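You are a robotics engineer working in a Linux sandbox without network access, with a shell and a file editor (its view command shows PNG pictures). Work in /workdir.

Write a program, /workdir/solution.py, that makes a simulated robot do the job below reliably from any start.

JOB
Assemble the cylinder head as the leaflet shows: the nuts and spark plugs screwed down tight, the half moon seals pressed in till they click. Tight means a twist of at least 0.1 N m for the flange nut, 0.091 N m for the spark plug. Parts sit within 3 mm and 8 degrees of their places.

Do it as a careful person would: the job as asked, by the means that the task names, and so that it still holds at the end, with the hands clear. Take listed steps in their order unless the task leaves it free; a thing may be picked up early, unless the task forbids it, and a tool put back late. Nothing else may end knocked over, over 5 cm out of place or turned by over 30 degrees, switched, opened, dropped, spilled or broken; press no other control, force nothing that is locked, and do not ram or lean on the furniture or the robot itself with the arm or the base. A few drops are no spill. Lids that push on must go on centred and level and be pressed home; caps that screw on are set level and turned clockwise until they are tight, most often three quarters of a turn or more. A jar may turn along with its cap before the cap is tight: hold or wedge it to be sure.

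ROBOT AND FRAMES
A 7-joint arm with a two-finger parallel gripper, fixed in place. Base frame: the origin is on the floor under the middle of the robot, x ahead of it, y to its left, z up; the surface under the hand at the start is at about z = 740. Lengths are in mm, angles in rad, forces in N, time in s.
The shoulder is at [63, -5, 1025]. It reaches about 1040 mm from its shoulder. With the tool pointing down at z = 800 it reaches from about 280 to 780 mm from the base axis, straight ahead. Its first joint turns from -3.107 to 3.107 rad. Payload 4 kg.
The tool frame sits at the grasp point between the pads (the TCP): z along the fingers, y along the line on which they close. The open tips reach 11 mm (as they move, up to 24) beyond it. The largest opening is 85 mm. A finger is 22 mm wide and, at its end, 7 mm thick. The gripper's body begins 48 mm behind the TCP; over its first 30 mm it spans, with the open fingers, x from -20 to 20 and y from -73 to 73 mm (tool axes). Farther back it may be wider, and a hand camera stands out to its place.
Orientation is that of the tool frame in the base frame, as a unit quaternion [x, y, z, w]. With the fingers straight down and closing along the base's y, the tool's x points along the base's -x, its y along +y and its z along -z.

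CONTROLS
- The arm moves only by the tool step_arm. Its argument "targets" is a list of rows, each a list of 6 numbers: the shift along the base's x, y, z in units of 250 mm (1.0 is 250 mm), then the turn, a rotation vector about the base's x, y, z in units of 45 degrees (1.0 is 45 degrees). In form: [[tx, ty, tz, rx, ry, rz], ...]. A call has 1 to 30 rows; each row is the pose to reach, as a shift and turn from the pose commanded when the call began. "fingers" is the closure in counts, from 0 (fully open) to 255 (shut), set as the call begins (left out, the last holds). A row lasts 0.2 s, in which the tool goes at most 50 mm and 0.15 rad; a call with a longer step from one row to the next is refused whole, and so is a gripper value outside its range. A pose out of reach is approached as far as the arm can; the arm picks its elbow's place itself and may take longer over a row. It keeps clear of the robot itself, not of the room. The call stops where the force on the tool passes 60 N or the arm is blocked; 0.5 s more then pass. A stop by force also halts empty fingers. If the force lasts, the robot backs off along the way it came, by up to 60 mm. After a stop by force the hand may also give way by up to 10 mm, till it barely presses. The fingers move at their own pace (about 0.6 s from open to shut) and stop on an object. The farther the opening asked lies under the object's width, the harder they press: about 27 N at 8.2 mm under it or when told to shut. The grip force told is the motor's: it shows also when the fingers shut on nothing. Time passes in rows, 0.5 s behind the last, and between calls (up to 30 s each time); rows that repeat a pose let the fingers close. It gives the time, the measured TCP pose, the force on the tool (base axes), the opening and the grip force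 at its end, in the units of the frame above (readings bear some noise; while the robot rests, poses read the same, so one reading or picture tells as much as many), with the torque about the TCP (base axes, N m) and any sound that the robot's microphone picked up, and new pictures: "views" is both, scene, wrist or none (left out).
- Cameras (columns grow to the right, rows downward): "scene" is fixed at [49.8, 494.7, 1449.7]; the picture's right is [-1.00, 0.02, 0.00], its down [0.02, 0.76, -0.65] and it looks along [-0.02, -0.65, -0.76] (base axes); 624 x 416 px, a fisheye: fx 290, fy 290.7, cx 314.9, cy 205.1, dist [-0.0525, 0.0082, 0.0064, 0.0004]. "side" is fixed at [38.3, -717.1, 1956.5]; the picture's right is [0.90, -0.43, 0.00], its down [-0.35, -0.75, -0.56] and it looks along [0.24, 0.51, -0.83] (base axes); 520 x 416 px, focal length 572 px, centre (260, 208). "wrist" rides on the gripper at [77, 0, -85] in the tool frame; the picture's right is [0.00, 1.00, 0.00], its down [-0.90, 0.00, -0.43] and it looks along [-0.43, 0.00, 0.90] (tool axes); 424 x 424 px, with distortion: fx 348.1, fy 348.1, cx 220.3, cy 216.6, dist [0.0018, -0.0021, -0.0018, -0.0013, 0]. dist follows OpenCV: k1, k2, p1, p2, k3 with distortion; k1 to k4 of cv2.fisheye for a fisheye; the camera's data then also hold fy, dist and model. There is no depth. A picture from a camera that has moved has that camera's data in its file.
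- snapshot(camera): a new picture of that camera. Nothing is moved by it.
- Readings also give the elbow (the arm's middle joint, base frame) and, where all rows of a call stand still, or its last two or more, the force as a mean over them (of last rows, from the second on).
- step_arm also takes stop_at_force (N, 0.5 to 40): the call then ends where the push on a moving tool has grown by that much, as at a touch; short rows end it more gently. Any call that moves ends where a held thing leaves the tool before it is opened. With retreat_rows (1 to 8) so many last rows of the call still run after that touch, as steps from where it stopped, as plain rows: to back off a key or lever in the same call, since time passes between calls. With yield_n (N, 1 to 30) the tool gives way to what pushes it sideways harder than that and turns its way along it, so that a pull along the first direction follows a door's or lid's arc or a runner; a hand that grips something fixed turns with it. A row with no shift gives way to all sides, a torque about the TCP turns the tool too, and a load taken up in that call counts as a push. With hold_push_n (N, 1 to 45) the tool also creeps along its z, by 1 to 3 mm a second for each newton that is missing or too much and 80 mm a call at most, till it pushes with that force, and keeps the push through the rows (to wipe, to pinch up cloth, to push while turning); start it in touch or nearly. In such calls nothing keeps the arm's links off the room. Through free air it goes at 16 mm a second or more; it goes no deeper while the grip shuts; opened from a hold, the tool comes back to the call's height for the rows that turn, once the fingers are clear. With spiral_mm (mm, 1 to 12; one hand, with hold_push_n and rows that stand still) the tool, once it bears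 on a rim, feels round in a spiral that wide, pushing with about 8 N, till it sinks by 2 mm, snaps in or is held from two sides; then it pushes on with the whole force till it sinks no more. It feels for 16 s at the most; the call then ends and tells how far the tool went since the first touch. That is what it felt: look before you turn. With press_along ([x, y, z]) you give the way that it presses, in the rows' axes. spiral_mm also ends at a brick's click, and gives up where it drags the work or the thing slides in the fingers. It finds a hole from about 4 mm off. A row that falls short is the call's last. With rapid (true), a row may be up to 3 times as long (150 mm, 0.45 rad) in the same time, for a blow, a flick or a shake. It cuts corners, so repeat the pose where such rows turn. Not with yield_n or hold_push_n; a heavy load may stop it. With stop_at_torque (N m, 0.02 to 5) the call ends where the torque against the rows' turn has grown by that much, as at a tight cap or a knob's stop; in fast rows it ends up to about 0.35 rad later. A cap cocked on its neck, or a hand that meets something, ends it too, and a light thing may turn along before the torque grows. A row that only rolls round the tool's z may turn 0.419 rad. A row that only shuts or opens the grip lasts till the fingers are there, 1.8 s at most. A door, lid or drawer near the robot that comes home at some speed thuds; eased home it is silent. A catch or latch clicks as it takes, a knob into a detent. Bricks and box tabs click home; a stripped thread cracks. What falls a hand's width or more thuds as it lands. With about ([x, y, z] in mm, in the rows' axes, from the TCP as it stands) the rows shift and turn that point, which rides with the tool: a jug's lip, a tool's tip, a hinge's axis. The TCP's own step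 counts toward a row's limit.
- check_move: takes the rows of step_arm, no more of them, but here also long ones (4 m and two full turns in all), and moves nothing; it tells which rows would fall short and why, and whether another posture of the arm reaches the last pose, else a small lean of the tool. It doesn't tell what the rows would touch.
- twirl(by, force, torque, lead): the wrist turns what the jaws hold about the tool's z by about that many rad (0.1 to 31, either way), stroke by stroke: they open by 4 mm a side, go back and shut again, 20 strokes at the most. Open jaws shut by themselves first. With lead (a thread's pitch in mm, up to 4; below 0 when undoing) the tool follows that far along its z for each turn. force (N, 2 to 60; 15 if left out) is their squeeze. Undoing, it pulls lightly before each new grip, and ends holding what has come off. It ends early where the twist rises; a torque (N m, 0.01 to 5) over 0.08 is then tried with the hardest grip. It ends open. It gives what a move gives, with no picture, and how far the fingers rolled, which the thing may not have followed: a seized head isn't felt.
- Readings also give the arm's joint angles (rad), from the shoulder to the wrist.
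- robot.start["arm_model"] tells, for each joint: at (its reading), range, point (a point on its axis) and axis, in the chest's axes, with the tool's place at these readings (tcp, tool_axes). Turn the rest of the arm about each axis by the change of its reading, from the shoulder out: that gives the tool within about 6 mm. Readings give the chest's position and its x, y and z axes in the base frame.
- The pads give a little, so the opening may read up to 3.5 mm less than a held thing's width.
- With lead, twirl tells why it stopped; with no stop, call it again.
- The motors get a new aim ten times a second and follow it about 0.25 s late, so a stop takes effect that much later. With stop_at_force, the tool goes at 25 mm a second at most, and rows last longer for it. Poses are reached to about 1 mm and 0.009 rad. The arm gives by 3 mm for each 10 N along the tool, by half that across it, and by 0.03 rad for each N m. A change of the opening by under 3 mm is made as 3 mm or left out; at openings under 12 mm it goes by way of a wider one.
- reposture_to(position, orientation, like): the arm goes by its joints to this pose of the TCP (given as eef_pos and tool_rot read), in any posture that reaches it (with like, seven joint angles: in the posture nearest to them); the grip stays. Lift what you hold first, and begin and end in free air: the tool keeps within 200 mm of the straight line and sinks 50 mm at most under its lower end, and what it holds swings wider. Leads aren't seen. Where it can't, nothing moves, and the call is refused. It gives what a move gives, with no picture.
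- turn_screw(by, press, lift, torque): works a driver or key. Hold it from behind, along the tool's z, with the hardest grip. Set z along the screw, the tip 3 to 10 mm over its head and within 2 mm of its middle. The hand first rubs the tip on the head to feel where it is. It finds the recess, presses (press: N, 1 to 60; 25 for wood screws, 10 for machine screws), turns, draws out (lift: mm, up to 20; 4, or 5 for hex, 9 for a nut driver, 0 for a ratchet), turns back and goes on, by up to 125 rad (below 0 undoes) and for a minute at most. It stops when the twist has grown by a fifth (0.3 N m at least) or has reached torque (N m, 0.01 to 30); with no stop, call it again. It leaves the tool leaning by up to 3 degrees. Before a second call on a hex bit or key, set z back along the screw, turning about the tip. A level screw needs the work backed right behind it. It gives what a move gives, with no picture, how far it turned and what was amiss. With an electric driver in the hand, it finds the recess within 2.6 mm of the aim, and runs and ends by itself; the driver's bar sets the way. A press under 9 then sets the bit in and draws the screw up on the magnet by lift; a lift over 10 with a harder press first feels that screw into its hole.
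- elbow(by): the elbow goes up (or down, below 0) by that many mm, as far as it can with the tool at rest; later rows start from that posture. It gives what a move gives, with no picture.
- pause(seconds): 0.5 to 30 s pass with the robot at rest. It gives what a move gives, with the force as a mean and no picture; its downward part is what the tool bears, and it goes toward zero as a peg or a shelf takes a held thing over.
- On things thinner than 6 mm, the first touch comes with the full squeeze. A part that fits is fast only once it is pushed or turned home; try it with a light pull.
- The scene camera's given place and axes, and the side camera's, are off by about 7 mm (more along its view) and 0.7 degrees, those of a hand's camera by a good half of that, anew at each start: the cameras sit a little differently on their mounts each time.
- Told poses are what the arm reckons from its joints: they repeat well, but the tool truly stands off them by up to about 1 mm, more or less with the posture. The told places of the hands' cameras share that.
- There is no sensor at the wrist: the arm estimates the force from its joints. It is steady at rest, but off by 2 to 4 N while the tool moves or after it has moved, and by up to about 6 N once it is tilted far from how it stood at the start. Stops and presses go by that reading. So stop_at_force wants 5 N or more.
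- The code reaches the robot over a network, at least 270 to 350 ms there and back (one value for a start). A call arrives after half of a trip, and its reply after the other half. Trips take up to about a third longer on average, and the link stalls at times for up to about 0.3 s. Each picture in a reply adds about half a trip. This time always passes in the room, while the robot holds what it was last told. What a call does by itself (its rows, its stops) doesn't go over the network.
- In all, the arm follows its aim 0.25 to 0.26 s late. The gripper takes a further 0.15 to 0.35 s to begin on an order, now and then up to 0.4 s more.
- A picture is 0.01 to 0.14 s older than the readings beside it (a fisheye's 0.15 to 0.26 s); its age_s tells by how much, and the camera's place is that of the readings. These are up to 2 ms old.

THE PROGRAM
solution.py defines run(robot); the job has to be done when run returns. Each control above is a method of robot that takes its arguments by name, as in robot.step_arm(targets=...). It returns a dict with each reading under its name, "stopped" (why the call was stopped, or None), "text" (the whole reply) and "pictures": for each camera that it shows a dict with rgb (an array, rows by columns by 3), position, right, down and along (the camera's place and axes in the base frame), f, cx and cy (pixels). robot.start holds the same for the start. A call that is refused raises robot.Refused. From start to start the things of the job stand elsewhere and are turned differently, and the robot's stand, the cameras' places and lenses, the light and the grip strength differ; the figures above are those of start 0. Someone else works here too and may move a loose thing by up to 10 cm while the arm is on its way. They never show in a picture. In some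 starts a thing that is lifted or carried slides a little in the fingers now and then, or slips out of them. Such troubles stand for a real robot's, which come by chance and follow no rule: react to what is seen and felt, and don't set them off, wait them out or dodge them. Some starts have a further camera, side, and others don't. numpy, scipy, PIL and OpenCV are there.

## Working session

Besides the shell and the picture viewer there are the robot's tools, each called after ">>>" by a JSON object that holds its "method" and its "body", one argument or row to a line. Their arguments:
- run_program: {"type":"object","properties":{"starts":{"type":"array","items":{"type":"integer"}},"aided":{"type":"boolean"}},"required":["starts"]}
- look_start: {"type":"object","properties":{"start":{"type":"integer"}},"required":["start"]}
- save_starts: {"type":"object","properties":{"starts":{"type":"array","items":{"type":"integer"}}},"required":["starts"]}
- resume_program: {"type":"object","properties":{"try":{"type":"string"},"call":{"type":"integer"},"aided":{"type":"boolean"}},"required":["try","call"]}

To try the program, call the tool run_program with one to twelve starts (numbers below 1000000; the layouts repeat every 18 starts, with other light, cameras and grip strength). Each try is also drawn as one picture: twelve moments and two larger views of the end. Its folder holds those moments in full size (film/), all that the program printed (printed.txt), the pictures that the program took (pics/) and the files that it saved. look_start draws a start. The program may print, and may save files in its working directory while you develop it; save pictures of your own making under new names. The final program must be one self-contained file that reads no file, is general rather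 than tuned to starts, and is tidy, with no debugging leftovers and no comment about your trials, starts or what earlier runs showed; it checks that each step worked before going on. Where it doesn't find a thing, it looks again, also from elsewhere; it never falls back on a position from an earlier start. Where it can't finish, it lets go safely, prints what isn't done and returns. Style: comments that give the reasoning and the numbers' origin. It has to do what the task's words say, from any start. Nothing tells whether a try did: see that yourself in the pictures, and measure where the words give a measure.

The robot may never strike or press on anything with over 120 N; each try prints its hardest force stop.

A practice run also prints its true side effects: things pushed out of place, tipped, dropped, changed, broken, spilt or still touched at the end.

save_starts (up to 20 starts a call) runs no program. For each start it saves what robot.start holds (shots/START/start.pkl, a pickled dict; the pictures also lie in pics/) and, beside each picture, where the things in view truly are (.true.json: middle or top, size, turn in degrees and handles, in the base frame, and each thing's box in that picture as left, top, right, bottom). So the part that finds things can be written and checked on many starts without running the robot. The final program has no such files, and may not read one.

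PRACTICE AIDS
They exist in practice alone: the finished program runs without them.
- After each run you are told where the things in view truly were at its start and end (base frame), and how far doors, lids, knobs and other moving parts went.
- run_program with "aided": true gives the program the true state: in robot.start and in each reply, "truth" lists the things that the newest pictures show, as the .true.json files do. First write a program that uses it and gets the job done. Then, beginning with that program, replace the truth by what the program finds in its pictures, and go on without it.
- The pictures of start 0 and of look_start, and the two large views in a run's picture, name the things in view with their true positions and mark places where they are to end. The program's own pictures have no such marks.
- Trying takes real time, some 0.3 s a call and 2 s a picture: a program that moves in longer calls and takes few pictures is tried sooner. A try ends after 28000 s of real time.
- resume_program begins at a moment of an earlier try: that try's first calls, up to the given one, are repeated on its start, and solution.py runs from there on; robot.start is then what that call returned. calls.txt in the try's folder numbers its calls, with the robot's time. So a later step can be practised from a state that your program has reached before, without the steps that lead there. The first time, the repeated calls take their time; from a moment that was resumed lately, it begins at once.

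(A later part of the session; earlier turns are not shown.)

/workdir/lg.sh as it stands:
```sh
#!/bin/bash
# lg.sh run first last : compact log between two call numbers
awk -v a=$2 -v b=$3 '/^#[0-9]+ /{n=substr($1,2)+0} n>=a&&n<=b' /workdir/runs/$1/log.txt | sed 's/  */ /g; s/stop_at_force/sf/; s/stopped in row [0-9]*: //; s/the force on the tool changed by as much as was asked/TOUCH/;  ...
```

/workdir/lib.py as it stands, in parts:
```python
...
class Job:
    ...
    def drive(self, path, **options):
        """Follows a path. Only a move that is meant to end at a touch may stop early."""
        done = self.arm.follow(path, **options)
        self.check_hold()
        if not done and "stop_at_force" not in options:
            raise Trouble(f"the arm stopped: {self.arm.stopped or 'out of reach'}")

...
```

```bash
cd /workdir && ./lg.sh 014_start1 118 160 230
```

```text
#118 387s release<fasten 3 [75.7 0.4 150.9] F [-1.4 1.1 -2.2] w 78.3 
#119 390s go<look<measure_head 7 [94.3 20.8 247.8] F [-2.2 0.9 0.3] w 85.3 PIC
#120 394s go<look<measure_head 17 [46.5 7.4 247.4] F [-0.7 0.3 0.3] w 85.3 PIC
 fit fit_head cylinder head n2 d=[-0.6 0.7 -0.1 -0. 0. -0.] m0.62 seen763
 measure_head: [565.3 -164.3 739.9 -0. 0. -71.8] TRUE d=[-1. -2.4 0.6] yaw -71.0 tilt 0
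 examine: bearing cap [0.1 -0.1 0.9 0.4 -0.1 -0.4] TRUE d=[0.3 -2.5 1.2] yaw 108.0 tilt 0
#121 397s go<look<find 10 [106.3 -221.8 76.2] F [-2.1 -0.5 -0.7] w 85.3 PIC
#122 402s go<look<find 17 [112.6 -219.8 76.5] F [-1.2 -0.4 -0.4] w 85.3 PIC
 review: was flange nut [387.9 -338.1 744.2 -172.6 -10.7 30.2] m0.53 TRUE d=[-1.9 -2.9 0.8] yaw -3.0 tilt 0 
 now flange nut [385.9 -340.1 745.5 0. 0. 26.9] m0.65 TRUE d=[0.1 -0.9 -0.5] yaw -3.0 tilt 0
 direct: (array([0. , 0. , 22.5, 180. , 0. , -60.]), 26)
#123 404s go<reach_for<pick 5 {'fingers': 177} [111.6 -225.3 48.8] F [-2.8 -0. 0.1] w 25.7 PIC
 fit reach_for flange nut n1 d=[0.9 0.2 -0.2 0.4 0.1 0.5] m0.65 seen125
#124 408s reach_for<pick 10 {'sf': 8} [110.6 -225.1 3.9] F [-1.7 1.3 1.9] w 25.7 
#125 409s jaws<pick 1 {'fingers': 252} [110.6 -225.1 3.8] F [-1.6 1.4 2.2] w 12.7 PIC
 in_hand: [0. -0.6 0.7 0. 0.3 0.] m0.83 TRUE d=[-0.1 -0.3 0.5] yaw -3.0 tilt 1
#126 411s pick 3 [110.4 -225.4 33.7] F [-1.9 0.4 -2.1] w 12.7 
#127 415s go<carry_to<set_in 18 [-74.7 -25.2 148.4] F [-1.1 0.2 0.2] w 12.7 PIC
 in_hand: [-0.1 -0.9 0.9 0.2 -0.9 0.] m0.78 TRUE d=[0.5 -0.7 -0.1] yaw 18.0 tilt 1
 fit fit_head cylinder head n1 d=[0. -0.4 -0. 0. 0. 0.1] m0.61 seen217
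#128 417s set_in 2 [-75.3 -25.9 135.7] F [-0.9 -0. -0.2] w 12.7 
#129 419s set_in 4 {'sf': 6} [-74.9 -24.7 129.2] F [-0.9 -0. 0.8] w 12.7 TOUCH
#130 442s screw_down<fasten twirl {'by': 31.0, 'lead': 1.25, 'torque': 0.15000000000000002} [-78.5 -25.5 125.9] F [-2.1 -0.2 0.8] w 0.0 mean force: [-0.87, 2.12, 0.8] fingers rolled: 3.665 strokes: 2 stopped: the grip shut on noth
#131 443s screw_down<fasten 3 [-79.1 -25.2 171.3] F [-1.9 0.6 -2.3] w 0.0 
#132 445s go<look<measure_head 7 [-68. 2.4 263.] F [-1.4 0. -1.7] w 85.3 PIC
#133 450s go<look<measure_head 17 [-53.5 -44. 262.3] F [-2.4 0.4 -1.4] w 85.3 PIC
 fit fit_head cylinder head n2 d=[0.8 -0.6 -0.3 0. 0. 0.] m0.65 seen730
 measure_head: [565. -165.2 739.7 0. 0. -71.8] TRUE d=[-0.7 -1.5 0.8] yaw -71.0 tilt 0
 examine: flange nut [-1.5 -0.6 1.4 -1.7 3.3 45.2] TRUE d=[-3.8 17.8 -38.3] yaw 154.0 tilt 93
!! The flange nut is not home yet.
#134 454s go<reach_for<screw_down 14 {'fingers': 177} [-74.9 -25.3 166.7] F [-2.2 0.6 0.2] w 26.5 PIC
 fit reach_for flange nut n1 d=[-0. -0. 0. -0.1 -0.2 -5.1] m0.19 seen124
!! Trying again: the flange nut is no longer where it was.
#135 456s recover 3 [-75.3 -25.6 196.8] F [-2.1 0.4 -1.1] w 26.5 
#136 458s go<look<measure_head 5 [-68.4 3.1 262.3] F [-1.7 0.8 -1.] w 85.3 PIC
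#137 462s go<look<measure_head 17 [-54.3 -44.1 262.4] F [-1.8 0.2 0.9] w 85.3 PIC
 fit fit_head cylinder head n2 d=[-0.1 0.2 -0.2 0. 0. 0.] m0.65 seen734
 measure_head: [565.1 -165.1 739.8 0. 0. -71.8] TRUE d=[-0.8 -1.6 0.7] yaw -71.0 tilt 0
 examine: flange nut [-1.3 -0.3 1.9 0. 1.9 47.3] TRUE d=[-3.9 17.7 -38.3] yaw 154.0 tilt 93
!! The flange nut is not home yet.
#138 466s go<reach_for<screw_down 14 {'fingers': 177} [-74.4 -25. 166.6] F [-1.3 0.1 -0.] w 26.5 PIC
 fit reach_for flange nut n1 d=[0.4 -0.5 0. -0.2 -0.1 -2.6] m0.19 seen124
!! Trying again: the flange nut is no longer where it was.
#139 468s recover 2 [-74.7 -25.4 196.7] F [-2.1 0.5 -1.1] w 26.5 
#140 470s go<look<measure_head 5 [-67.8 3.3 261.9] F [-1.4 -0.7 -0.7] w 85.3 PIC
#141 474s go<look<measure_head 17 [-54.4 -44.7 263.3] F [-1.6 2. -1.6] w 85.3 PIC
 fit fit_head cylinder head n2 d=[0.1 -0.1 -0.3 0. 0. -0.] m0.65 seen732
 measure_head: [565.1 -165.2 739.7 0. 0. -71.8] TRUE d=[-0.8 -1.4 0.8] yaw -71.0 tilt 0
 examine: flange nut [-0.1 -0.7 0. -1.1 -0.2 58.8] TRUE d=[-3.9 17.8 -38.3] yaw 154.0 tilt 93
!! The flange nut is not home yet.
#142 478s go<reach_for<screw_down 15 {'fingers': 177} [-75. -24.9 164.3] F [-1. -0.4 -0.3] w 25.9 PIC
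 fit reach_for flange nut n1 d=[0.5 -0.2 0.1 0.2 0. 10.8] m0.25 seen124
#143 481s reach_for<screw_down<fasten 9 {'sf': 8} [-74.8 -25.4 120.6] F [-1.8 0.3 0.7] w 25.9 
#144 543s screw_down<fasten twirl {'by': 18.365975755592945, 'lead': 1.25, 'torque': 0.125} [-74.4 -25.6 121.2] F [-1.7 1.4 -1.] w 14.0 mean force: [0.6, 2.04, -1.16] fingers rolled: 11.013 strokes: 7
#145 544s screw_down<fasten 3 [-75.1 -26.3 166.8] F [-1.8 1. -1.6] w 14.0 
#146 549s go<look<measure_head 17 [-53.5 -44.3 261.9] F [-1.4 0.7 -0.6] w 85.3 PIC
#147 553s go<look<measure_head 17 [-68.6 3.5 262.2] F [-1.5 -0.9 -0.1] w 85.3 PIC
 fit fit_head cylinder head n2 d=[-0.2 -0.1 -0.7 0. 0. -0.] m0.66 seen730
 measure_head: [565. -165. 739.3 0. 0. -71.8] TRUE d=[-0.7 -1.6 1.2] yaw -71.0 tilt 0
 examine: flange nut [-1.3 -0.7 1.1 -2.3 2.4 43.9] TRUE d=[-3.8 17.6 -37.8] yaw 154.0 tilt 93
!! The flange nut is not home yet.
#148 556s go<reach_for<screw_down 5 {'fingers': 177} [-74.3 -25.7 166.4] F [-1.9 0.8 -0.3] w 25.7 PIC
 fit reach_for flange nut n1 d=[1.8 0.3 -0.1 0.2 -0. 7.] m0.28 seen124
#149 559s reach_for<screw_down<fasten 9 {'sf': 8} [-75.5 -24.2 121.] F [-0.6 0.2 0.8] w 25.7 
#150 625s screw_down<fasten twirl {'by': 20.432371719421443, 'lead': 1.25, 'torque': 0.125} [-74.3 -26. 120.9] F [-0.9 1.8 -0.3] w 14.0 mean force: [1.35, 1.51, -0.19] fingers rolled: 7.645 strokes: 9
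#151 627s screw_down<fasten 3 [-74.2 -25.9 166.2] F [-1.6 -0.6 -1.6] w 14.0 
#152 629s go<look<measure_head 3 [-53.3 -44.7 262.2] F [-0.9 0.8 0.3] w 85.3 PIC
#153 633s go<look<measure_head 17 [-67.9 2.8 262.6] F [-1.7 -0.6 -0.3] w 85.3 PIC
 fit fit_head cylinder head n2 d=[0.1 0.2 -0.2 0. 0. 0.] m0.65 seen736
 measure_head: [565.2 -165.1 739.8 0. 0. -71.8] TRUE d=[-0.8 -1.5 0.7] yaw -71.0 tilt 0
 examine: flange nut [-1.4 -0.6 1.6 -1.1 3.2 47.9] TRUE d=[-4. 17.7 -38.3] yaw 154.0 tilt 93
!! The flange nut is not home yet.
#154 636s go<reach_for<screw_down 5 {'fingers': 177} [-75.3 -24.9 166.9] F [-1.3 -0.3 -0.8] w 26.5 PIC
 fit reach_for flange nut n1 d=[-0.2 0.3 0. 0. -0.1 3.1] m0.25 seen124
#155 639s reach_for<screw_down<fasten 9 {'sf': 8} [-75. -25. 120.2] F [-1.5 0.5 0.6] w 26.5 
#156 651s screw_down<fasten twirl {'by': 16.29920034852254, 'lead': 1.25, 'torque': 0.125} [-74.3 -25.7 120.5] F [-2.2 0.9 -0.2] w 14.3 mean force: [0.14, 2.17, -0.18] fingers rolled: 0.035 strokes: 2 stopped: the twist at the wri
#157 652s screw_down<fasten 3 [-74.4 -25.8 165.5] F [-0.7 0.1 -1.9] w 14.3 
#158 654s go<look<measure_head 5 [-68.4 3.1 262.6] F [-3. 1.6 -0.1] w 85.3 PIC
#159 658s go<look<measure_head 17 [-53.6 -44.9 262.4] F [-1.5 0.4 -0.4] w 85.3 PIC
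 fit fit_head cylinder head n2 d=[0.2 -0.1 -0.3 0. 0. 0.] m0.65 seen731
 measure_head: [565.1 -165.3 739.7 0. 0. -71.7] TRUE d=[-0.8 -1.3 0.8] yaw -71.0 tilt 0
 examine: flange nut [-1.3 -0.7 0.7 -1.1 2.5 37.6] TRUE d=[-3.9 17.9 -38.3] yaw 154.0 tilt 93
#160 664s go<look<find 17 [441.9 -209.2 73.5] F [-1.4 -0.7 -1.] w 85.3 PIC
```

```bash
cd /workdir && ./lg.sh 014_start16 128 150 230; cat runs/014_start16/printed.txt | tail -20; tail -5 runs/014_start16/calls.txt
```

```text
#128 446s release<fasten 4 [74.8 -0. 149.6] F [0.3 -1.6 -0.5] w 78.5 
#129 448s go<look<measure_head 7 [93. -17.8 245.8] F [0.3 -1. -1.2] w 85.3 PIC
#130 453s go<look<measure_head 17 [81.6 25.1 244.2] F [0.8 -0.9 0.9] w 85.3 PIC
 fit fit_head cylinder head n2 d=[0.1 0. -0.1 0. -0. -0.] m0.68 seen811
 measure_head: [528.5 294.6 739.9 0. -0. -43.9] TRUE d=[-0.2 -0.6 0.6] yaw -44.0 tilt 0
 examine: bearing cap [-0.8 0.4 0.2 0.4 3.4 -0.2] TRUE d=[0.5 0.5 0.] yaw -44.0 tilt 0
#131 456s go<look<find 10 [300.1 -28.1 83.9] F [1.4 -0. -0.9] w 85.3 PIC
#132 460s go<look<find 17 [301.8 -29.4 85.1] F [0.5 -0.5 -0.4] w 85.3 PIC
 review: was flange nut [725.8 64.8 754.5 -2.2 0.8 -4.3] m0.65 TRUE d=[-0.8 0.2 -0.5] yaw -153.0 tilt 0 
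 now flange nut [725.9 65.1 754.5 -0. 0. -2.1] m0.69 TRUE d=[-0.9 -0.1 -0.5] yaw -153.0 tilt 0
 direct: (array([0. , -0. , 22.5, 180. , 0. , -0.]), 26)
#133 466s go<reach_for<pick 17 {'fingers': 177} [301.6 -28.7 57.1] F [0.6 -0.9 -0.1] w 25.5 PIC
 fit reach_for flange nut n1 d=[-0.4 0.1 0. -0.1 0.3 0.] m0.67 seen126
#134 468s reach_for<pick 9 {'sf': 8} [301. -28.2 12.9] F [0.7 -0.2 -0.2] w 25.5 
#135 470s jaws<pick 1 {'fingers': 252} [301.1 -28.3 13.1] F [0.5 -0.1 -0.3] w 0.0 PIC
#136 472s jaws<pick 1 {'fingers': 177} [301.1 -28.3 13.3] F [0.5 -0.1 -0.3] w 26.0
!! Trying again: the jaws did not shut on the flange nut as they should.
#137 473s recover 2 [301. -28.2 43.4] F [0. -1.8 -1.2] w 26.0 
#138 475s go<look<find 2 [300.4 -27.9 84.3] F [0. -2.6 -0.8] w 85.3 PIC
#139 479s go<look<find 17 [301.3 -29.2 83.5] F [-0.5 -1.1 -0.1] w 85.3 PIC
 scan: flange nut [706.9 135.1 754.6 -0.1 0.5 -7.7] m0.67 TRUE d=[0.1 -0.1 -0.6] yaw -158.0 tilt 0
 review: was flange nut [725.9 65.1 754.5 -0. 0. -2.1] m0.69 TRUE d=[-18.9 69.9 -0.5] yaw -158.0 tilt 0 
 now None
#140 483s go<look<search_near 7 [242.5 6.5 224.2] F [0.2 -0.1 -0.6] w 85.3 PIC
#141 488s go<look<search_near 22 [315.9 -68.1 223.7] F [-0.2 -1. 0.2] w 85.3 
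#142 490s go<look<search_near 7 [334.8 -88.2 223.7] F [0.6 -0.7 -0.6] w 85.3 PIC
 seek: None
#143 496s look_from_above<portray<search_head 21 [17.5 -37.6 243.6] F [1.4 -0.7 -1.1] w 85.3 
#144 499s look_from_above<portray<search_head 11 [-106.9 -17.3 253.9] F [1.4 -1.9 -0.6] w 85.3 PIC
#145 503s look_from_above<portray<search_head 15 [-71.7 -26.9 259.9] F [0.9 -0.1 -0.7] w 85.3 PIC
#146 506s look_from_above<portray<search_head 6 [85.7 47.3 245.4] F [1.2 -2.2 -1.] w 85.3 PIC
#147 510s look_from_above<portray<search_head 14 [103.1 -38.4 254.] F [0.2 -0.6 -0.7] w 85.3 PIC
 seek: None
354s #101 Trying again: the bearing cap slipped out of the jaws.
472s #136 Trying again: the jaws did not shut on the flange nut as they should.
143 495.9 s step_arm
144 499.0 s step_arm
145 503.1 s step_arm
146 505.8 s step_arm
147 509.7 s step_arm
```

```bash
cd /workdir && for r in runs/011_* runs/013_* runs/014_*; do echo $r; grep -B1 -A1 -E "set_in [0-9]+ \{'stop_at_force': 6\}.* w 1[23]\." $r/log.txt | grep -E "^#" | sed 's/  */ /g; s/stop_at_force/sf/; s/stopped in row [0-9]*: //; s/the force on the tool changed by as much as was asked/TOUCH/; s/\[ /[/g; s/ \]/]/g; s/mean force: \[[^]]*\]//; s/{.by[^}]*}//; s/screw_down<fasten//' | awk '/sf/{printf "%s", $0; getline; print " ||", $0}' | cut -c1-210; done
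```

```text
runs/011_start0
#176 447s set_in 3 {'sf': 6} [-74.2 -24.4 127.6] F [0. -0.5 0.1] w 12.9 TOUCH || #177 510s tighten twirl  [-73.9 -24.5 124.1] F [-0.7 0.3 -0.6] w 20.4  fingers rolled: 16.406 strokes: 6
#227 722s set_in 3 {'sf': 6} [-75.1 25.1 126.8] F [0.8 -0.5 -0.7] w 13.3 TOUCH || #228 786s tighten twirl  [-74.8 25. 123.7] F [-0.3 -0.8 -1.4] w 21.1  fingers rolled: 16.581 strokes: 6
#263 1007s set_in 3 {'sf': 6} [75. -25.2 127.5] F [-0.7 0.6 -0.1] w 12.9 TOUCH || #264 1073s tighten twirl  [75. -24.7 124.9] F [0.2 -0.5 -1.7] w 21.1  fingers rolled: 16.93 strokes: 6
#286 1226s set_in 3 {'sf': 6} [75.3 25.2 125.3] F [1.2 -0.2 0.5] w 12.9  || #287 1291s tighten twirl  [75. 25.1 121.9] F [0.9 -0.4 -3.6] w 21.1  fingers rolled: 17.104 strokes: 6
runs/011_start13
#205 518s set_in 3 {'sf': 6} [-74.4 -25.1 127.6] F [1.3 -1. 1.3] w 13.3 TOUCH || #206 583s tighten twirl  [-74.3 -24.9 124.9] F [0.7 -0.3 1.3] w 21.3  fingers rolled: 16.057 strokes: 6
#227 740s set_in 3 {'sf': 6} [-74.8 25.2 127.6] F [0.4 -1.8 2.3] w 12.9 TOUCH || #228 802s tighten twirl  [-74.5 25.7 125.2] F [1.3 -0.7 0.8] w 21.3  fingers rolled: 15.882 strokes: 6
#251 959s set_in 3 {'sf': 6} [75.1 -24.5 128.3] F [2.1 -1.5 0.6] w 12.9 TOUCH || #252 1021s tighten twirl  [75.1 -24.6 125.8] F [-0. -1.5 -0.3] w 21.3  fingers rolled: 16.232 strokes: 6
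#275 1180s set_in 3 {'sf': 6} [75.1 24.8 128.5] F [1.4 -1.7 1.6] w 13.3 TOUCH || #276 1242s tighten twirl  [75.7 25.3 125.2] F [1.8 -1.1 0.4] w 20.5  fingers rolled: 16.057 strokes: 6
runs/011_start14
#219 541s set_in 3 {'sf': 6} [-74.9 -25.4 128.] F [0. -0.6 0.9] w 12.9 TOUCH || #220 604s tighten twirl  [-74.8 -24.9 125.4] F [0.9 -0.8 2.] w 20.1  fingers rolled: 16.581 strokes: 6
#258 785s set_in 3 {'sf': 6} [-75. 25.1 127.9] F [-0.7 -1.8 7.1] w 12.9  || #259 847s tighten twirl  [-74.9 25.3 125.2] F [-0.9 -0.4 0.8] w 20.1  fingers rolled: 16.406 strokes: 6
runs/011_start3
#167 434s set_in 3 {'sf': 6} [-75.1 -24.7 129.2] F [-0. 1.7 0.3] w 12.9 TOUCH || #168 498s tighten twirl  [-75. -24.3 128.6] F [-0.3 1.8 0.2] w 21.1  fingers rolled: 16.93 strokes: 6
#191 685s set_in 3 {'sf': 6} [-74.6 25.1 127.3] F [2. -0.6 5.5] w 12.9  || #192 748s tighten twirl  [-74.1 25.5 124.7] F [1.2 -0.5 2.4] w 20.1  fingers rolled: 16.755 strokes: 6
runs/011_start5
#196 517s set_in 3 {'sf': 6} [-74.6 -24.6 127.2] F [-2. -0.8 1.9] w 12.9 TOUCH || #197 582s tighten twirl  [-75.5 -24.9 124.8] F [-0.7 -0.6 -0.2] w 19.9  fingers rolled: 17.104 strokes: 6
#219 747s set_in 3 {'sf': 6} [-74.9 25.4 128.8] F [-0.9 0.2 0.5] w 12.9 TOUCH || #220 810s tighten twirl  [-74.7 25.3 126.7] F [-1.3 -1.1 -0.1] w 21.3  fingers rolled: 16.93 strokes: 6
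#243 993s set_in 3 {'sf': 6} [75.5 -25. 128.6] F [-0.3 -1.1 -0.1] w 12.9 TOUCH || #244 1057s tighten twirl  [74.6 -25.2 126.5] F [-0.4 -0.2 0.4] w 21.3  fingers rolled: 16.581 strokes: 6
#265 1227s set_in 3 {'sf': 6} [75.1 24.4 128.4] F [-0.3 -1.9 0.3] w 12.9 TOUCH || #266 1290s tighten twirl  [74.7 25. 126.] F [-0.3 -1. -0.2] w 19.9  fingers rolled: 16.406 strokes: 6
runs/011_start9
runs/013_start1
#131 425s set_in 4 {'sf': 6} [-75. -24.6 129.6] F [-2.1 0.8 1.7] w 12.7 TOUCH || #132 487s screw_down twirl  [-73.2 -26.1 125.6] F [-1.7 0.3 -0.1] w 21.3  fingers rolled: 16.232 strokes: 6
#156 672s set_in 4 {'sf': 6} [-74. 25. 127.4] F [-0.3 -1.1 5.3] w 12.7  || #157 734s screw_down twirl  [-74.9 23.9 125.1] F [-2.6 -0.4 -1.4] w 21.3  fingers rolled: 16.057 strokes: 6
#184 916s set_in 4 {'sf': 6} [76.3 -25.1 127.1] F [-0.2 0.1 4.] w 12.7  || #185 978s screw_down twirl  [76.7 -24.4 123.9] F [-1.7 0.5 -0.6] w 21.3  fingers rolled: 16.057 strokes: 6
runs/013_start16
#135 449s set_in 4 {'sf': 6} [-75.2 -25.1 127.7] F [0.7 -2.4 3.6] w 12.7  || #136 510s screw_down twirl  [-75. -24.6 126.] F [0.3 -1.1 -0.9] w 21.3  fingers rolled: 15.708 strokes: 6
#164 708s set_in 4 {'sf': 6} [-75.3 25.1 126.1] F [-0.3 -1.7 3.3] w 12.7  || #165 769s screw_down twirl  [-75.3 24.3 123.4] F [1. -1.6 -0.6] w 21.3  fingers rolled: 15.359 strokes: 6
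#180 925s set_in 4 {'sf': 6} [74.9 -25.1 127.7] F [-0.7 -1.8 3.3] w 12.7  || #181 988s screw_down twirl  [75.1 -24.9 124.6] F [0.2 -1.2 -0.3] w 21.3  fingers rolled: 15.708 strokes: 6
runs/013_start2
#129 405s set_in 4 {'sf': 6} [-74.6 -25.3 127.9] F [-0.5 -0.5 1.7] w 12.8 TOUCH || #130 466s screw_down twirl  [-75.2 -24. 125.5] F [-0.7 -0.1 0.5] w 20.0  fingers rolled: 15.533 strokes: 6
#154 646s set_in 4 {'sf': 6} [-75.1 24.9 127.3] F [-0.8 -1.2 1.3] w 12.8 TOUCH || #155 707s screw_down twirl  [-75. 25.1 124.7] F [-1.7 0.4 0.1] w 20.0  fingers rolled: 15.533 strokes: 6
#169 858s set_in 4 {'sf': 6} [74.7 -24.6 128.1] F [-1.8 -0.5 1.2] w 12.8 TOUCH || #170 920s screw_down twirl  [74.7 -24.9 125.7] F [-1.5 -0.4 -0.8] w 20.0  fingers rolled: 16.232 strokes: 6
#184 1063s set_in 4 {'sf': 6} [74.9 25.2 127.9] F [-0.6 -0.1 2.5] w 12.8 TOUCH || #185 1125s screw_down twirl  [74.9 25. 125.1] F [-0.8 0.3 -0.1] w 20.0  fingers rolled: 16.057 strokes: 6
runs/013_start3
#116 380s set_in 4 {'sf': 6} [-74.9 -24.8 127.2] F [-1.6 0.3 2.2] w 13.2 TOUCH || #117 443s screw_down twirl  [-75.1 -24.4 125.5] F [-1.1 -0.4 1.3] w 21.1  fingers rolled: 16.93 strokes: 6
#131 589s set_in 4 {'sf': 6} [-75. 24.9 127.2] F [0.9 2.2 2.4] w 12.9 TOUCH || #132 652s screw_down twirl  [-74.9 24.6 125.] F [0.9 1.2 2.1] w 21.1  fingers rolled: 16.755 strokes: 6
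#146 794s set_in 4 {'sf': 6} [74.4 -26. 130.1] F [0.2 -0.2 -0.6] w 12.9 TOUCH || #147 857s screw_down twirl  [75.1 -25.4 127.6] F [1.5 -1. -0.1] w 20.1  fingers rolled: 16.406 strokes: 6
#167 1026s set_in 4 {'sf': 6} [75. 24.9 127.1] F [-0.2 -1.6 7.9] w 12.9  || #168 1088s screw_down twirl  [75.2 25.2 126.1] F [-0.4 0.6 0.7] w 21.1  fingers rolled: 16.057 strokes: 6
runs/013_start4
runs/013_start6
#152 519s set_in 4 {'sf': 6} [-75.3 -24.7 127.4] F [-1.3 -1.4 4.1] w 12.7  || #153 582s screw_down twirl  [-74.5 -25.5 125.1] F [-1.4 2.3 -0.9] w 20.0  fingers rolled: 16.581 strokes: 6
#167 726s set_in 4 {'sf': 6} [-75. 25.6 127.3] F [-3.6 -0.2 2.2] w 13.2 TOUCH || #168 789s screw_down twirl  [-74.3 25. 124.1] F [-2.1 1.3 -1.] w 21.3  fingers rolled: 16.232 strokes: 6
#183 939s set_in 4 {'sf': 6} [75.6 -24.6 126.5] F [0.9 -2.1 1.9] w 12.7  || #184 1000s screw_down twirl  [75.7 -25.2 124.1] F [-3.1 0.5 0.7] w 20.0  fingers rolled: 15.708 strokes: 6
#198 1152s set_in 4 {'sf': 6} [74.8 24.9 128.1] F [-2.7 2. 2.] w 12.7 TOUCH || #199 1213s screw_down twirl  [75.1 24.4 125.9] F [-3.1 2.2 0.5] w 20.0  fingers rolled: 15.359 strokes: 6
runs/014_start1
#129 419s set_in 4 {'sf': 6} [-74.9 -24.7 129.2] F [-0.9 -0. 0.8] w 12.7 TOUCH || #130 442s  twirl  [-78.5 -25.5 125.9] F [-2.1 -0.2 0.8] w 0.0  fingers rolled: 3.665 strokes: 2 stopped: the grip shut on nothin
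#178 717s set_in 4 {'sf': 6} [-74.7 24.6 127.5] F [-1.7 0.7 0.4] w 12.7 TOUCH || #179 779s  twirl  [-74.9 24.5 123.7] F [-2.1 0.4 -0.7] w 21.3  fingers rolled: 16.057 strokes: 6
#203 952s set_in 4 {'sf': 6} [75.8 -25.3 128.5] F [0.3 0.7 4.] w 12.7  || #204 1014s  twirl  [76.3 -24.2 125.8] F [-1.6 -0.2 -0.5] w 21.3  fingers rolled: 16.057 strokes: 6
runs/014_start16
runs/014_start2
#129 410s set_in 4 {'sf': 6} [-75.2 -24.5 126.7] F [-1.1 -2.2 4.6] w 12.8  || #130 471s  twirl  [-74.8 -24.6 123.9] F [-1.8 -0.1 -1.] w 21.1  fingers rolled: 15.533 strokes: 6
#155 658s set_in 4 {'sf': 6} [-75.3 25.1 125.7] F [-1. -1.2 1.] w 12.8 TOUCH || #156 719s  twirl  [-75.3 25.5 123.6] F [-0.8 -0.6 -0.] w 21.1  fingers rolled: 15.533 strokes: 6
#170 871s set_in 4 {'sf': 6} [74.7 -25. 127.3] F [-0.9 -0.9 -0.1] w 12.8 TOUCH || #171 934s  twirl  [75. -25.5 125.] F [-1.5 -0.9 -0.2] w 21.1  fingers rolled: 16.232 strokes: 6
#185 1076s set_in 4 {'sf': 6} [74.9 25.2 127.6] F [-0.6 -0.7 1.5] w 12.8 TOUCH || #186 1138s  twirl  [75. 25.1 125.5] F [-0.8 0.1 0.2] w 20.0  fingers rolled: 16.057 strokes: 6
runs/014_start4
runs/014_start6
#186 641s set_in 4 {'sf': 6} [-74.5 -24.3 127.9] F [-1.1 -0.3 1.3] w 12.7 TOUCH || #187 703s  twirl  [-74.1 -21.7 123.6] F [-2.5 1.2 -0.8] w 21.3  fingers rolled: 15.533 strokes: 6
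#201 859s set_in 4 {'sf': 6} [-75. 24.7 133.3] F [-0.9 -0.6 0.3] w 13.2  || #202 930s  twirl  [-74.5 24.8 129.] F [-2. 0.5 -0.7] w 21.3  fingers rolled: 15.359 strokes: 6
#226 1118s set_in 4 {'sf': 6} [75.2 -24.5 126.4] F [-2.5 0. 6.] w 12.7  || #227 1179s  twirl  [75.5 -24. 124.7] F [-3. 0.2 0.] w 20.0  fingers rolled: 15.708 strokes: 6
#241 1330s set_in 4 {'sf': 6} [75.8 25.2 127.2] F [-4. -0.1 5.4] w 12.7  || #242 1391s  twirl  [76.4 26.1 124.2] F [-2.8 -0.4 1.1] w 21.3  fingers rolled: 15.359 strokes: 6
runs/014_start7
#1716 7709s set_in 4 {'sf': 6} [-74.9 -24.7 127.9] F [1.1 1.8 1.5] w 12.9 TOUCH || #1717 7773s  twirl  [-76.1 -25.2 125.3] F [1.7 3.4 1.] w 21.3  fingers rolled: 16.406 strokes: 6
#1732 7923s set_in 4 {'sf': 6} [-75.4 25.3 127.9] F [1.1 4.4 6.2] w 12.9  || #1733 7986s  twirl  [-75.9 25.1 125.7] F [0.9 0.8 -0.2] w 21.3  fingers rolled: 16.581 strokes: 6
#1747 8131s set_in 4 {'sf': 6} [74.9 -25.3 127.3] F [0.1 1. 2.2] w 12.9 TOUCH || #1748 8193s  twirl  [75. -24.9 125.2] F [0.8 1.1 -1.] w 19.9  fingers rolled: 16.232 strokes: 6
#1762 8339s set_in 4 {'sf': 6} [74.6 24.7 127.9] F [1.3 3.2 -0.2] w 12.9 TOUCH || #1763 8402s  twirl  [74.6 25.3 124.5] F [1.4 1.7 0.9] w 19.9  fingers rolled: 16.406 strokes: 6
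```

```bash
cd /workdir && head -40 runs/014_start1/log.txt | grep -v "^#" | cut -c1-200; grep -E "measure_head:|examine:" runs/014_start1/log.txt | sed 's/  */ /g' | cut -c1-150 | head -24
```

```text
      fit survey cylinder head n4 d=[ 3.1 -1.8 -0.3  0.   0.   0.2] m0.58 seen2321
   scan (29.1s cpu): bearing cap [473.4 474.2 755.3  10.9  -4.2  -1.8] m0.30 TRUE d=[ 219.6 -997.2    0.7] yaw -47.0 tilt 12 bearing cap [ 695.7 -521.6  756.    11.9    2.4  132.9] m0.67 TRUE d=[-2.7 
   survey (36.8s cpu): [1.4 1.6 5.3 0.4 0.3 0. ] 
      cylinder head [ 566.7 -164.2  739.7    0.     0.   -71.8] m1.00 TRUE d=[-24.7  -9.8  63.3] yaw -71.0 tilt 0 
      leaflet [ 720.9 -187.4  740.     0.     0.   -87.9] m0.62  
      camshaft's board [ 551.5 -432.1  739.9   -0.    -0.     0.8] m0.39  
      plugs' board [550.3 113.4 739.9   0.    0.  -90.4] m0.72  
      camshaft [ 552.9 -434.   779.3    0.    -0.    -0.3] m0.53 TRUE d=[-2.9 -1.   1.7] yaw 0.0 tilt 0 
      bearing cap [473.4 474.2 755.3  10.9  -4.2  -1.8] m0.30 TRUE d=[ 219.6 -997.2    0.7] yaw -47.0 tilt 12 
      bearing cap [ 695.7 -521.6  756.    11.9    2.4  132.9] m0.67 TRUE d=[-2.7 -1.4  0. ] yaw -47.0 tilt 12 
      bearing cap [ 430.6 -552.1  761.4   -0.     2.4  161. ] m0.48 TRUE d=[-4.6 -2.9 -3.4] yaw 161.0 tilt 0 
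      tappet [580.5  78.7 760.1  -0.   -1.2 -26.1] m0.54 TRUE d=[-0.5 -3.7  0.9] yaw -90.0 tilt 0 
      bearing cap [776.4 559.9 761.1  -2.7  21.5 179.6] m0.61 TRUE d=[  -83.4 -1082.9    -5.1] yaw -47.0 tilt 12 
      tappet [581.9 147.3 759.1  -1.3  -5.2   3.9] m0.43 TRUE d=[-1.9 -2.3  1.9] yaw -90.0 tilt 0 
      tappet [534.9 124.2 761.2   0.9  -0.4 -20.5] m0.53 TRUE d=[-0.9 -4.2 -0.2] yaw -21.0 tilt 0 
      tappet [516.1  79.2 761.1  -0.9  -0.2  -9.6] m0.59 TRUE d=[-1.1 -4.2 -0.1] yaw -90.0 tilt 0 
      half moon seal [633.9 100.7 757.2  -2.3   0.4  30. ] m0.44 TRUE d=[ 0.1 -2.7  0.8] yaw 31.0 tilt 0 
      half moon seal [381.2  60.7 747.3   0.3   4.3  10.6] m0.66 TRUE d=[ 0.8 -3.7  1.7] yaw 11.0 tilt 0 
      spark plug [436.2 147.4 783.1   0.2   0.5  47.8] m0.41 TRUE d=[ 3.8 -2.4 -1.1] yaw -90.0 tilt 0 
      half moon seal [726.1 471.2 746.1  19.2  16.1 179.6] m0.48 TRUE d=[ -92.1 -373.2   11.9] yaw 31.0 tilt 0 
      spark plug [440.9  78.9 782.1  -0.9   0.9   6.7] m0.45 TRUE d=[-0.9 -3.9 -0.1] yaw -90.0 tilt 0 
      flange nut [ 510.3 -664.9  742.8   -3.    -1.2   15.5] m0.42 TRUE d=[-5.3  1.9  2.2] yaw -143.0 tilt 0 
      flange nut [ 387.9 -338.1  744.2 -172.6  -10.7   30.2] m0.53 TRUE d=[-1.9 -2.9  0.8] yaw -3.0 tilt 0 
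      flange nut [ 592.  -526.   754.4 -177.     0.7   16.1] m0.72 TRUE d=[-2.  -3.  -0.4] yaw 135.0 tilt 0 
      flange nut [ 473.8 -595.9  756.7   -1.8    2.5    7.8] m0.33 TRUE d=[-3.8 -5.1 -9.7] yaw -14.0 tilt 96 
```

```bash
cd /workdir && ./lg.sh 014_start1 223 236 230
```

```text
#223 1184s look_from_above<portray<search_head 6 [104.4 33.9 246.5] F [-1.6 -0.2 -0.8] w 84.8 PIC
#224 1188s look_from_above<portray<search_head 14 [96.2 -54.5 256.7] F [-2.1 0.8 -1.6] w 84.8 PIC
 seek: None
 mark_change: flange nut [509.5 -76.1 826. 0. 0. 0.] m0.45 TRUE d=[4.5 -7.9 -3.] yaw 154.0 tilt 93
#225 1195s go<look<find 8 [-96.9 -27.5 157.8] F [-2.8 -0. 0.9] w 84.8 PIC
#226 1199s go<look<find 17 [-101.9 -21.3 157.1] F [-2.1 -0.4 -0.8] w 84.8 PIC
 puzzle_out: [509.48 -76.13 826.] flange nut [515.9 -82.9 821.7 -92.7 28.8 -29.3] m0.52 TRUE d=[-1.9 -1.1 1.3] yaw 154.0 tilt 93
 review: was flange nut [509.5 -76.1 826. 0. 0. 0.] m0.45 TRUE d=[4.5 -7.9 -3.] yaw 154.0 tilt 93 
 now flange nut [515.9 -82.9 821.7 -92.7 28.8 -29.3] m0.52 TRUE d=[-1.9 -1.1 1.3] yaw 154.0 tilt 93
 direct: None
 restaging: None
!! Trying again: a flange nut lies where the hand can't get at it.
#227 1210s recover 3 [-102.3 -21.7 188.1] F [-2.7 1.1 -1.7] w 84.8 
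#228 1212s go<look<find 3 [-98.9 -35.5 152.1] F [-2.8 0.4 -0.4] w 84.8 PIC
#229 1217s go<look<find 17 [-111.1 -27.3 150.7] F [-2.7 -0.5 -0.3] w 84.8 PIC
 puzzle_out: [515.87 -82.89 821.73] flange nut [514. -82.5 823. -93.5 22.8 -33.4] m0.62 TRUE d=[0. -1.5 -0.] yaw 154.0 tilt 93
 scan: bearing cap [428.3 -87. 748.5 -157.6 85.5 39.6] m0.51 TRUE d=[112.7 -8. 98.5] yaw 109.0 tilt 0
 review: was flange nut [515.9 -82.9 821.7 -92.7 28.8 -29.3] m0.37 TRUE d=[-1.9 -1.1 1.3] yaw 154.0 tilt 93 
 now flange nut [514. -82.5 823. -93.5 22.8 -33.4] m0.62 TRUE d=[0. -1.5 -0.] yaw 154.0 tilt 93
 direct: None
 restaging: None
!! Trying again: a flange nut lies where the hand can't get at it.
#230 1228s recover 3 [-117.1 -28.8 181.] F [-1.5 -0.2 -1.5] w 84.8 
#231 1229s go<look<find 2 [-110.9 -29.7 151.7] F [-2.3 0.7 -0.] w 84.8 PIC
#232 1234s go<look<find 17 [-99.8 -37. 153.5] F [-2.3 -0.7 -1.] w 84.8 PIC
 puzzle_out: [513.97 -82.51 823.03] flange nut [513.9 -82.6 823.2 -93.3 22.9 -33.1] m0.62 TRUE d=[0.1 -1.4 -0.2] yaw 154.0 tilt 93
 review: was flange nut [514. -82.5 823. -93.5 22.8 -33.4] m0.37 TRUE d=[0. -1.5 -0.] yaw 154.0 tilt 93 
 now flange nut [513.9 -82.6 823.2 -93.3 22.9 -33.1] m0.62 TRUE d=[0.1 -1.4 -0.2] yaw 154.0 tilt 93
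 direct: None
 restaging: None
!! Trying again: a flange nut lies where the hand can't get at it.
#233 1246s recover 2 [-102.9 -44.2 183.6] F [-2.6 0.7 -1.4] w 84.8 
#234 1248s go<look<find 2 [-100.6 -37.5 152.3] F [-1. 0.6 0.] w 84.8 PIC
#235 1252s go<look<find 17 [-111.2 -28.9 152.8] F [-1.6 -1.4 -0.5] w 84.8 PIC
 puzzle_out: [513.9 -82.64 823.17] flange nut [514.5 -82.2 822.6 -93.2 23.4 -34.] m0.53 TRUE d=[-0.5 -1.8 0.4] yaw 154.0 tilt 93
 review: was flange nut [513.9 -82.6 823.2 -93.3 22.9 -33.1] m0.37 TRUE d=[0.1 -1.4 -0.2] yaw 154.0 tilt 93 
 now flange nut [514.5 -82.2 822.6 -93.2 23.4 -34.] m0.53 TRUE d=[-0.5 -1.8 0.4] yaw 154.0 tilt 93
 direct: None
 restaging: None
!! Trying again: a flange nut lies where the hand can't get at it.
#236 1263s recover 3 [-117.8 -30.7 181.9] F [-2.1 0.1 -1.4] w 84.8 
```

```bash
cd /workdir && ./lg.sh 014_start4 128 146 230
```

```text
#128 466s look_from_above<portray<search_head 10 [109.8 -30.6 251.] F [-0.6 3.1 1.5] w 85.2 PIC
#129 470s look_from_above<portray<search_head 15 [72.4 -18.6 257.8] F [-0.7 0.9 1.2] w 85.2 PIC
#130 473s look_from_above<portray<search_head 6 [-98.2 -88.7 241.8] F [-0.5 2.2 4.6] w 85.2 PIC
#131 477s look_from_above<portray<search_head 15 [-103.3 8.2 250.9] F [-1. 1.3 1.9] w 85.2 PIC
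 scan: tappet [84.8 -470.2 754.2 99.8 0.1 -5.] m0.43 TRUE d=[258.2 6.2 58.8] yaw 122.0 tilt 0
 seek: None
 mark_change: bearing cap [404.5 -412.1 838. 0. 0. 0.] m0.33 TRUE d=[-49.5 -26.9 9.] yaw 64.0 tilt 0
#132 491s go<look<find 13 [-37.2 -44.5 188.7] F [-0.5 2.1 2.7] w 85.2 PIC
#133 496s go<look<find 17 [-15. -32.6 188.5] F [-1.7 2.2 3.] w 85.2 PIC
 puzzle_out: [404.47 -412.06 838.] bearing cap [379.5 -402.7 844.1 33.6 49.5 -162.2] m0.36 TRUE d=[-24.5 -36.3 2.9] yaw 64.0 tilt 0
 review: was bearing cap [404.5 -412.1 838. 0. 0. 0.] m1.33 TRUE d=[-49.5 -26.9 9.] yaw 64.0 tilt 0 
 now bearing cap [379.5 -402.7 844.1 33.6 49.5 -162.2] m0.36 TRUE d=[-24.5 -36.3 2.9] yaw 64.0 tilt 0
 direct: None
 restaging: (array([-13.3, -0. , 26.2, -90. , -75.3, 0.]), np.float64(32.60766922526503), np.float64(2.8124803962521927), array([9.33, 0.24, 31.64]))
#134 531s go<reach_for<pick 22 {'fingers': 158} [-39.6 -26. 150.8] F [-0.1 2.4 2.5] w 32.5 
#135 532s go<reach_for<pick 2 {'fingers': 158} [-40.3 -28. 151.2] F [-2.3 2.7 2.8] w 32.5 PIC
 fit reach_for bearing cap n1 d=[0.5 -0.2 0.7 -2.7 1.3 2.1] m0.33 seen140
#136 535s reach_for<pick 9 {'sf': 8} [-44. -7.6 108.8] F [0.4 2.6 4.9] w 32.5 
#137 537s jaws<pick 1 {'fingers': 237} [-43.8 -7.6 108.4] F [0.4 2.5 5.2] w 5.2 PIC
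#138 538s jaws<pick 1 {'fingers': 158} [-43.8 -7.9 109.] F [0.5 2.5 5.1] w 32.0
!! Trying again: the jaws did not shut on the bearing cap as they should.
#139 540s recover 3 [-41.9 -20.6 136.6] F [-1.6 2.1 3.8] w 32.0 
#140 542s go<look<find 9 [-39.9 -17.7 194.5] F [1. 1.4 2.6] w 85.2 PIC
#141 547s go<look<find 17 [-17.1 -5.3 194.3] F [0.2 1.2 1.7] w 85.2 PIC
 puzzle_out: [379.46 -402.66 844.11] bearing cap [375.4 -400.2 831. 42.8 57.1 -149.2] m0.39 TRUE d=[-20.4 -38.8 16.] yaw 64.0 tilt 0
 review: was bearing cap [379.5 -402.7 844.1 33.6 49.5 -162.2] m0.36 TRUE d=[-24.5 -36.3 2.9] yaw 64.0 tilt 0 
 now bearing cap [375.4 -400.2 831. 42.8 57.1 -149.2] m0.39 TRUE d=[-20.4 -38.8 16.] yaw 64.0 tilt 0
 direct: None
 restaging: None
!! Trying again: a bearing cap lies where the hand can't get at it.
#142 578s recover 3 [-16.7 -5.7 224.3] F [-1.3 2.3 1.3] w 85.2 
#143 580s go<look<find 2 [-16.7 -1.5 181.5] F [-0.7 3.2 1.1] w 85.2 PIC
#144 585s go<look<find 17 [-38.9 -12.6 182.1] F [-0.8 3.1 2.2] w 85.2 PIC
 puzzle_out: [375.44 -400.16 831.04] bearing cap [370.7 -402.4 828.3 -1.6 70. 153.9] m0.53 TRUE d=[-15.7 -36.6 18.7] yaw 64.0 tilt 0
 review: was bearing cap [375.4 -400.2 831. 42.8 57.1 -149.2] m0.37 TRUE d=[-20.4 -38.8 16.] yaw 64.0 tilt 0 
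 now bearing cap [370.7 -402.4 828.3 -1.6 70. 153.9] m0.53 TRUE d=[-15.7 -36.6 18.7] yaw 64.0 tilt 0
 direct: None
 restaging: None
!! Trying again: a bearing cap lies where the hand can't get at it.
#145 616s recover 3 [-38.7 -12.9 211.8] F [-1. 1.1 1.6] w 85.2 
#146 618s go<look<find 2 [-43.4 -8.8 178.6] F [-0.8 1.9 2.7] w 85.2 PIC
```

```bash
cd /workdir && ./lg.sh 014_start7 26 75 230
```

```text
#26 112s release<fasten 4 [-103.2 0.1 123.3] F [-1. -1.7 2.4] w 38.1 
#27 114s go<look<measure_head 6 [-148.1 30.8 204.6] F [0.1 -1. 1.1] w 84.7 PIC
#28 118s go<look<measure_head 13 [-118.8 -23.4 213.4] F [-1.4 -0.3 2.8] w 84.7 PIC
 fit fit_head cylinder head n2 d=[-0.1 0.2 -0.2 -0. 0. -0.] m0.73 seen872
 measure_head: [417.1 -121.5 739.8 -0. 0. 96.7] TRUE d=[0.5 -0.2 0.7] yaw 97.0 tilt 0
 examine: tappet [0.1 -0.2 0. -0.7 -0.1 -0.] TRUE d=[-0.1 0. 0.2] yaw 80.0 tilt 0
#29 122s go<look<find 13 [242.7 -98.8 100.6] F [-1.7 -1.1 1.6] w 84.7 PIC
#30 126s go<look<find 17 [231.2 -93. 100.6] F [-1.9 -1. 2.] w 84.7 PIC
 review: was tappet [481.7 125.9 761.5 0.1 -0.2 -1.8] m0.68 TRUE d=[-0.7 0.1 -0.5] yaw -89.0 tilt 0 
 now tappet [481.4 126.1 761. -0. -0. -6.3] m0.71 TRUE d=[-0.4 -0.1 -0.] yaw -89.0 tilt 0
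 direct: (array([0. , 0. , 26.9, 180. , 0. , 30.]), 38)
#31 132s go<reach_for<pick 16 {'fingers': 141} [237.7 -93. 70.1] F [-1.4 0.1 0.2] w 38.1 PIC
 fit reach_for tappet n1 d=[-0.3 0.7 -0. 0. 0. 0.] m0.01 seen87
!! Trying again: the tappet is no longer where it was.
#32 134s recover 2 [238.2 -93.1 100.9] F [-1.1 -0.8 0.1] w 38.1 
#33 136s go<look<find 2 [242.4 -97.9 100.] F [-2.3 -3. 1.5] w 85.0 PIC
#34 140s go<look<find 17 [232.2 -93.2 100.3] F [-1.2 -2.1 1.3] w 85.0 PIC
 scan: tappet [392.3 121.3 760.6 -0.4 0.1 -3.6] m0.69 TRUE d=[-0.3 -0.3 0.4] yaw -77.0 tilt 0
 review: was tappet [481.4 126.1 761. -0. -0. -6.3] m0.71 TRUE d=[-0.4 69.9 -0.] yaw -89.0 tilt 0 
 now None
#35 149s go<look<search_near 18 [249.2 -163.8 226.9] F [-1.4 -0.3 2.5] w 85.0 PIC
#36 152s go<look<search_near 13 [352.3 -75.4 206.4] F [-2.6 -2.5 1.] w 85.0 PIC
 seek: None
#37 155s look_from_above<portray<search_head 7 [108. -32.7 256.2] F [-3.1 0.2 -0.] w 85.0 PIC
#38 159s look_from_above<portray<search_head 15 [73.2 -15.5 263.] F [-1. -1.2 1.9] w 85.0 PIC
#39 161s look_from_above<portray<search_head 6 [-100. -86.4 246.5] F [-2. 0.3 1.2] w 85.0 PIC
#40 165s look_from_above<portray<search_head 14 [-101.7 7.9 256.7] F [-0.8 -1.1 0.9] w 85.0 PIC
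 seek: None
 mark_change: tappet [401.1 94.5 754. 0. 0. 0.] m0.33 TRUE d=[-9.1 26.5 7.] yaw -77.0 tilt 0
#41 175s go<look<find 12 [211.6 -12.8 93.5] F [-1.1 -0.4 0.5] w 85.0 PIC
#42 181s go<look<find 25 [220.4 -6.6 163.2] F [-2.1 -2. 1.9] w 85.0 
#43 183s go<look<find 6 [222.1 -4.3 93.2] F [-0.8 -0.4 2.8] w 85.0 PIC
 puzzle_out: [401.14 94.47 754.] tappet [388. 99.1 764.2 21.4 -64.6 -11.9] m0.00 TRUE d=[4. 21.9 -3.2] yaw -77.0 tilt 0
 review: was tappet [401.1 94.5 754. 0. 0. 0.] m1.33 TRUE d=[-9.1 26.5 7.] yaw -77.0 tilt 0 
 now None
#44 190s go<look<search_near 7 [271.8 35.6 227.] F [-0.2 -1.8 -0.8] w 85.0 PIC
#45 194s go<look<search_near 17 [227.6 -80.3 226.4] F [0.6 -1.7 1.] w 85.0 PIC
 seek: None
#46 197s look_from_above<portray<search_head 10 [108.2 -32.9 255.6] F [-1.1 -0.7 1.4] w 85.0 PIC
#47 201s look_from_above<portray<search_head 15 [73.3 -15.5 262.5] F [-0.3 0. 2.4] w 85.0 PIC
#48 204s look_from_above<portray<search_head 6 [-100.6 -86. 247.3] F [-3.2 -0.7 3.7] w 85.0 PIC
#49 208s look_from_above<portray<search_head 14 [-101.6 7.2 256.8] F [-1.4 -0. -0.4] w 85.0 PIC
 seek: None
 mark_change: tappet [401.1 94.5 754. 0. 0. 0.] m0.34 TRUE d=[-9.1 26.5 7.] yaw -77.0 tilt 0
#50 215s go<look<find 12 [210.9 -12.2 93.3] F [-0.4 -1.1 0.3] w 85.0 PIC
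#51 221s go<look<find 25 [221.4 -6.7 163.9] F [-0.9 -0.9 1.8] w 85.0 
#52 224s go<look<find 6 [221.8 -4.1 93.1] F [-0.7 -0.7 2.4] w 85.0 PIC
 puzzle_out: [401.14 94.47 754.] tappet [387.2 99.8 765.9 0.8 -73.2 -5.5] m0.00 TRUE d=[4.8 21.2 -4.9] yaw -77.0 tilt 0
 review: was tappet [401.1 94.5 754. 0. 0. 0.] m1.34 TRUE d=[-9.1 26.5 7.] yaw -77.0 tilt 0 
 now None
#53 230s go<look<search_near 7 [272.2 35.7 227.3] F [-1.7 -2.2 1.9] w 85.0 PIC
#54 235s go<look<search_near 17 [226.8 -80.4 225.7] F [-1.5 -0.4 0.2] w 85.0 PIC
 seek: None
#55 238s look_from_above<portray<search_head 10 [108.7 -32.5 256.1] F [-1.4 -0.5 2.7] w 85.0 PIC
#56 242s look_from_above<portray<search_head 15 [73.2 -16.2 262.8] F [-0.9 -1.4 1.1] w 85.0 PIC
#57 244s look_from_above<portray<search_head 6 [-100.7 -86. 246.9] F [-2.2 -0.7 -0.7] w 85.0 PIC
#58 248s look_from_above<portray<search_head 14 [-101.5 8.3 256.4] F [-0.3 0.3 0.1] w 85.0 PIC
 seek: None
 mark_change: tappet [401.1 94.5 754. 0. 0. 0.] m0.33 TRUE d=[-9.1 26.5 7.] yaw -77.0 tilt 0
#59 256s go<look<find 12 [211.1 -13. 93.7] F [-2.1 -2.6 1.7] w 85.0 PIC
#60 262s go<look<find 25 [221.2 -6.6 163.7] F [-1. -1.2 1.9] w 85.0 
#61 264s go<look<find 6 [221.7 -4.3 93.5] F [-1.4 -1.5 2.1] w 85.0 PIC
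 puzzle_out: [401.14 94.47 754.] tappet [387.3 99.8 765.6 15.6 -73.2 -21.6] m0.00 TRUE d=[4.7 21.2 -4.6] yaw -77.0 tilt 0
 review: was tappet [401.1 94.5 754. 0. 0. 0.] m1.33 TRUE d=[-9.1 26.5 7.] yaw -77.0 tilt 0 
 now None
#62 272s go<look<search_near 7 [272.1 35.2 226.1] F [0.6 -1.7 3.1] w 85.0 PIC
#63 276s go<look<search_near 17 [227.7 -80.4 226.2] F [-1.2 0.3 1.4] w 85.0 PIC
 seek: None
#64 279s look_from_above<portray<search_head 10 [108.3 -32.7 256.1] F [-1.4 -1.4 1.] w 85.0 PIC
#65 283s look_from_above<portray<search_head 15 [72.8 -15.3 262.9] F [-1.5 -2.2 1.7] w 85.0 PIC
#66 286s look_from_above<portray<search_head 6 [-100. -86.3 246.6] F [-2.1 -1.3 1.4] w 85.0 PIC
#67 289s look_from_above<portray<search_head 14 [-102.3 7.8 256.8] F [-0.1 -2.4 2.2] w 85.0 PIC
 seek: None
 mark_change: tappet [401.1 94.5 754. 0. 0. 0.] m0.34 TRUE d=[-9.1 26.5 7.] yaw -77.0 tilt 0
#68 296s go<look<find 12 [211.3 -13.2 93.3] F [-0.5 -1. -0.8] w 85.0 PIC
#69 302s go<look<find 25 [220.8 -6.3 163.8] F [-3.8 -1.8 1.5] w 85.0 
#70 304s go<look<find 6 [221.8 -4.4 93.1] F [-1.9 -0.2 0.7] w 85.0 PIC
 puzzle_out: [401.14 94.47 754.] tappet [388.3 99. 764. 14.2 -62.8 -27.9] m0.00 TRUE d=[3.7 22. -3.] yaw -77.0 tilt 0
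 review: was tappet [401.1 94.5 754. 0. 0. 0.] m1.34 TRUE d=[-9.1 26.5 7.] yaw -77.0 tilt 0 
 now None
#71 311s go<look<search_near 7 [272.2 35.7 227.6] F [-2. -1.2 0.8] w 85.0 PIC
#72 315s go<look<search_near 17 [227.5 -80.5 225.3] F [-1.6 -1.5 1.2] w 85.0 PIC
 seek: None
#73 318s look_from_above<portray<search_head 10 [108.5 -32.2 255.6] F [-1.5 -1.6 -0.3] w 85.0 PIC
#74 322s look_from_above<portray<search_head 15 [73. -16.1 264.] F [-0.4 -2.8 2.4] w 85.0 PIC
#75 325s look_from_above<portray<search_head 6 [-100.2 -86.6 246.5] F [0. -1.4 1.8] w 85.0 PIC
```

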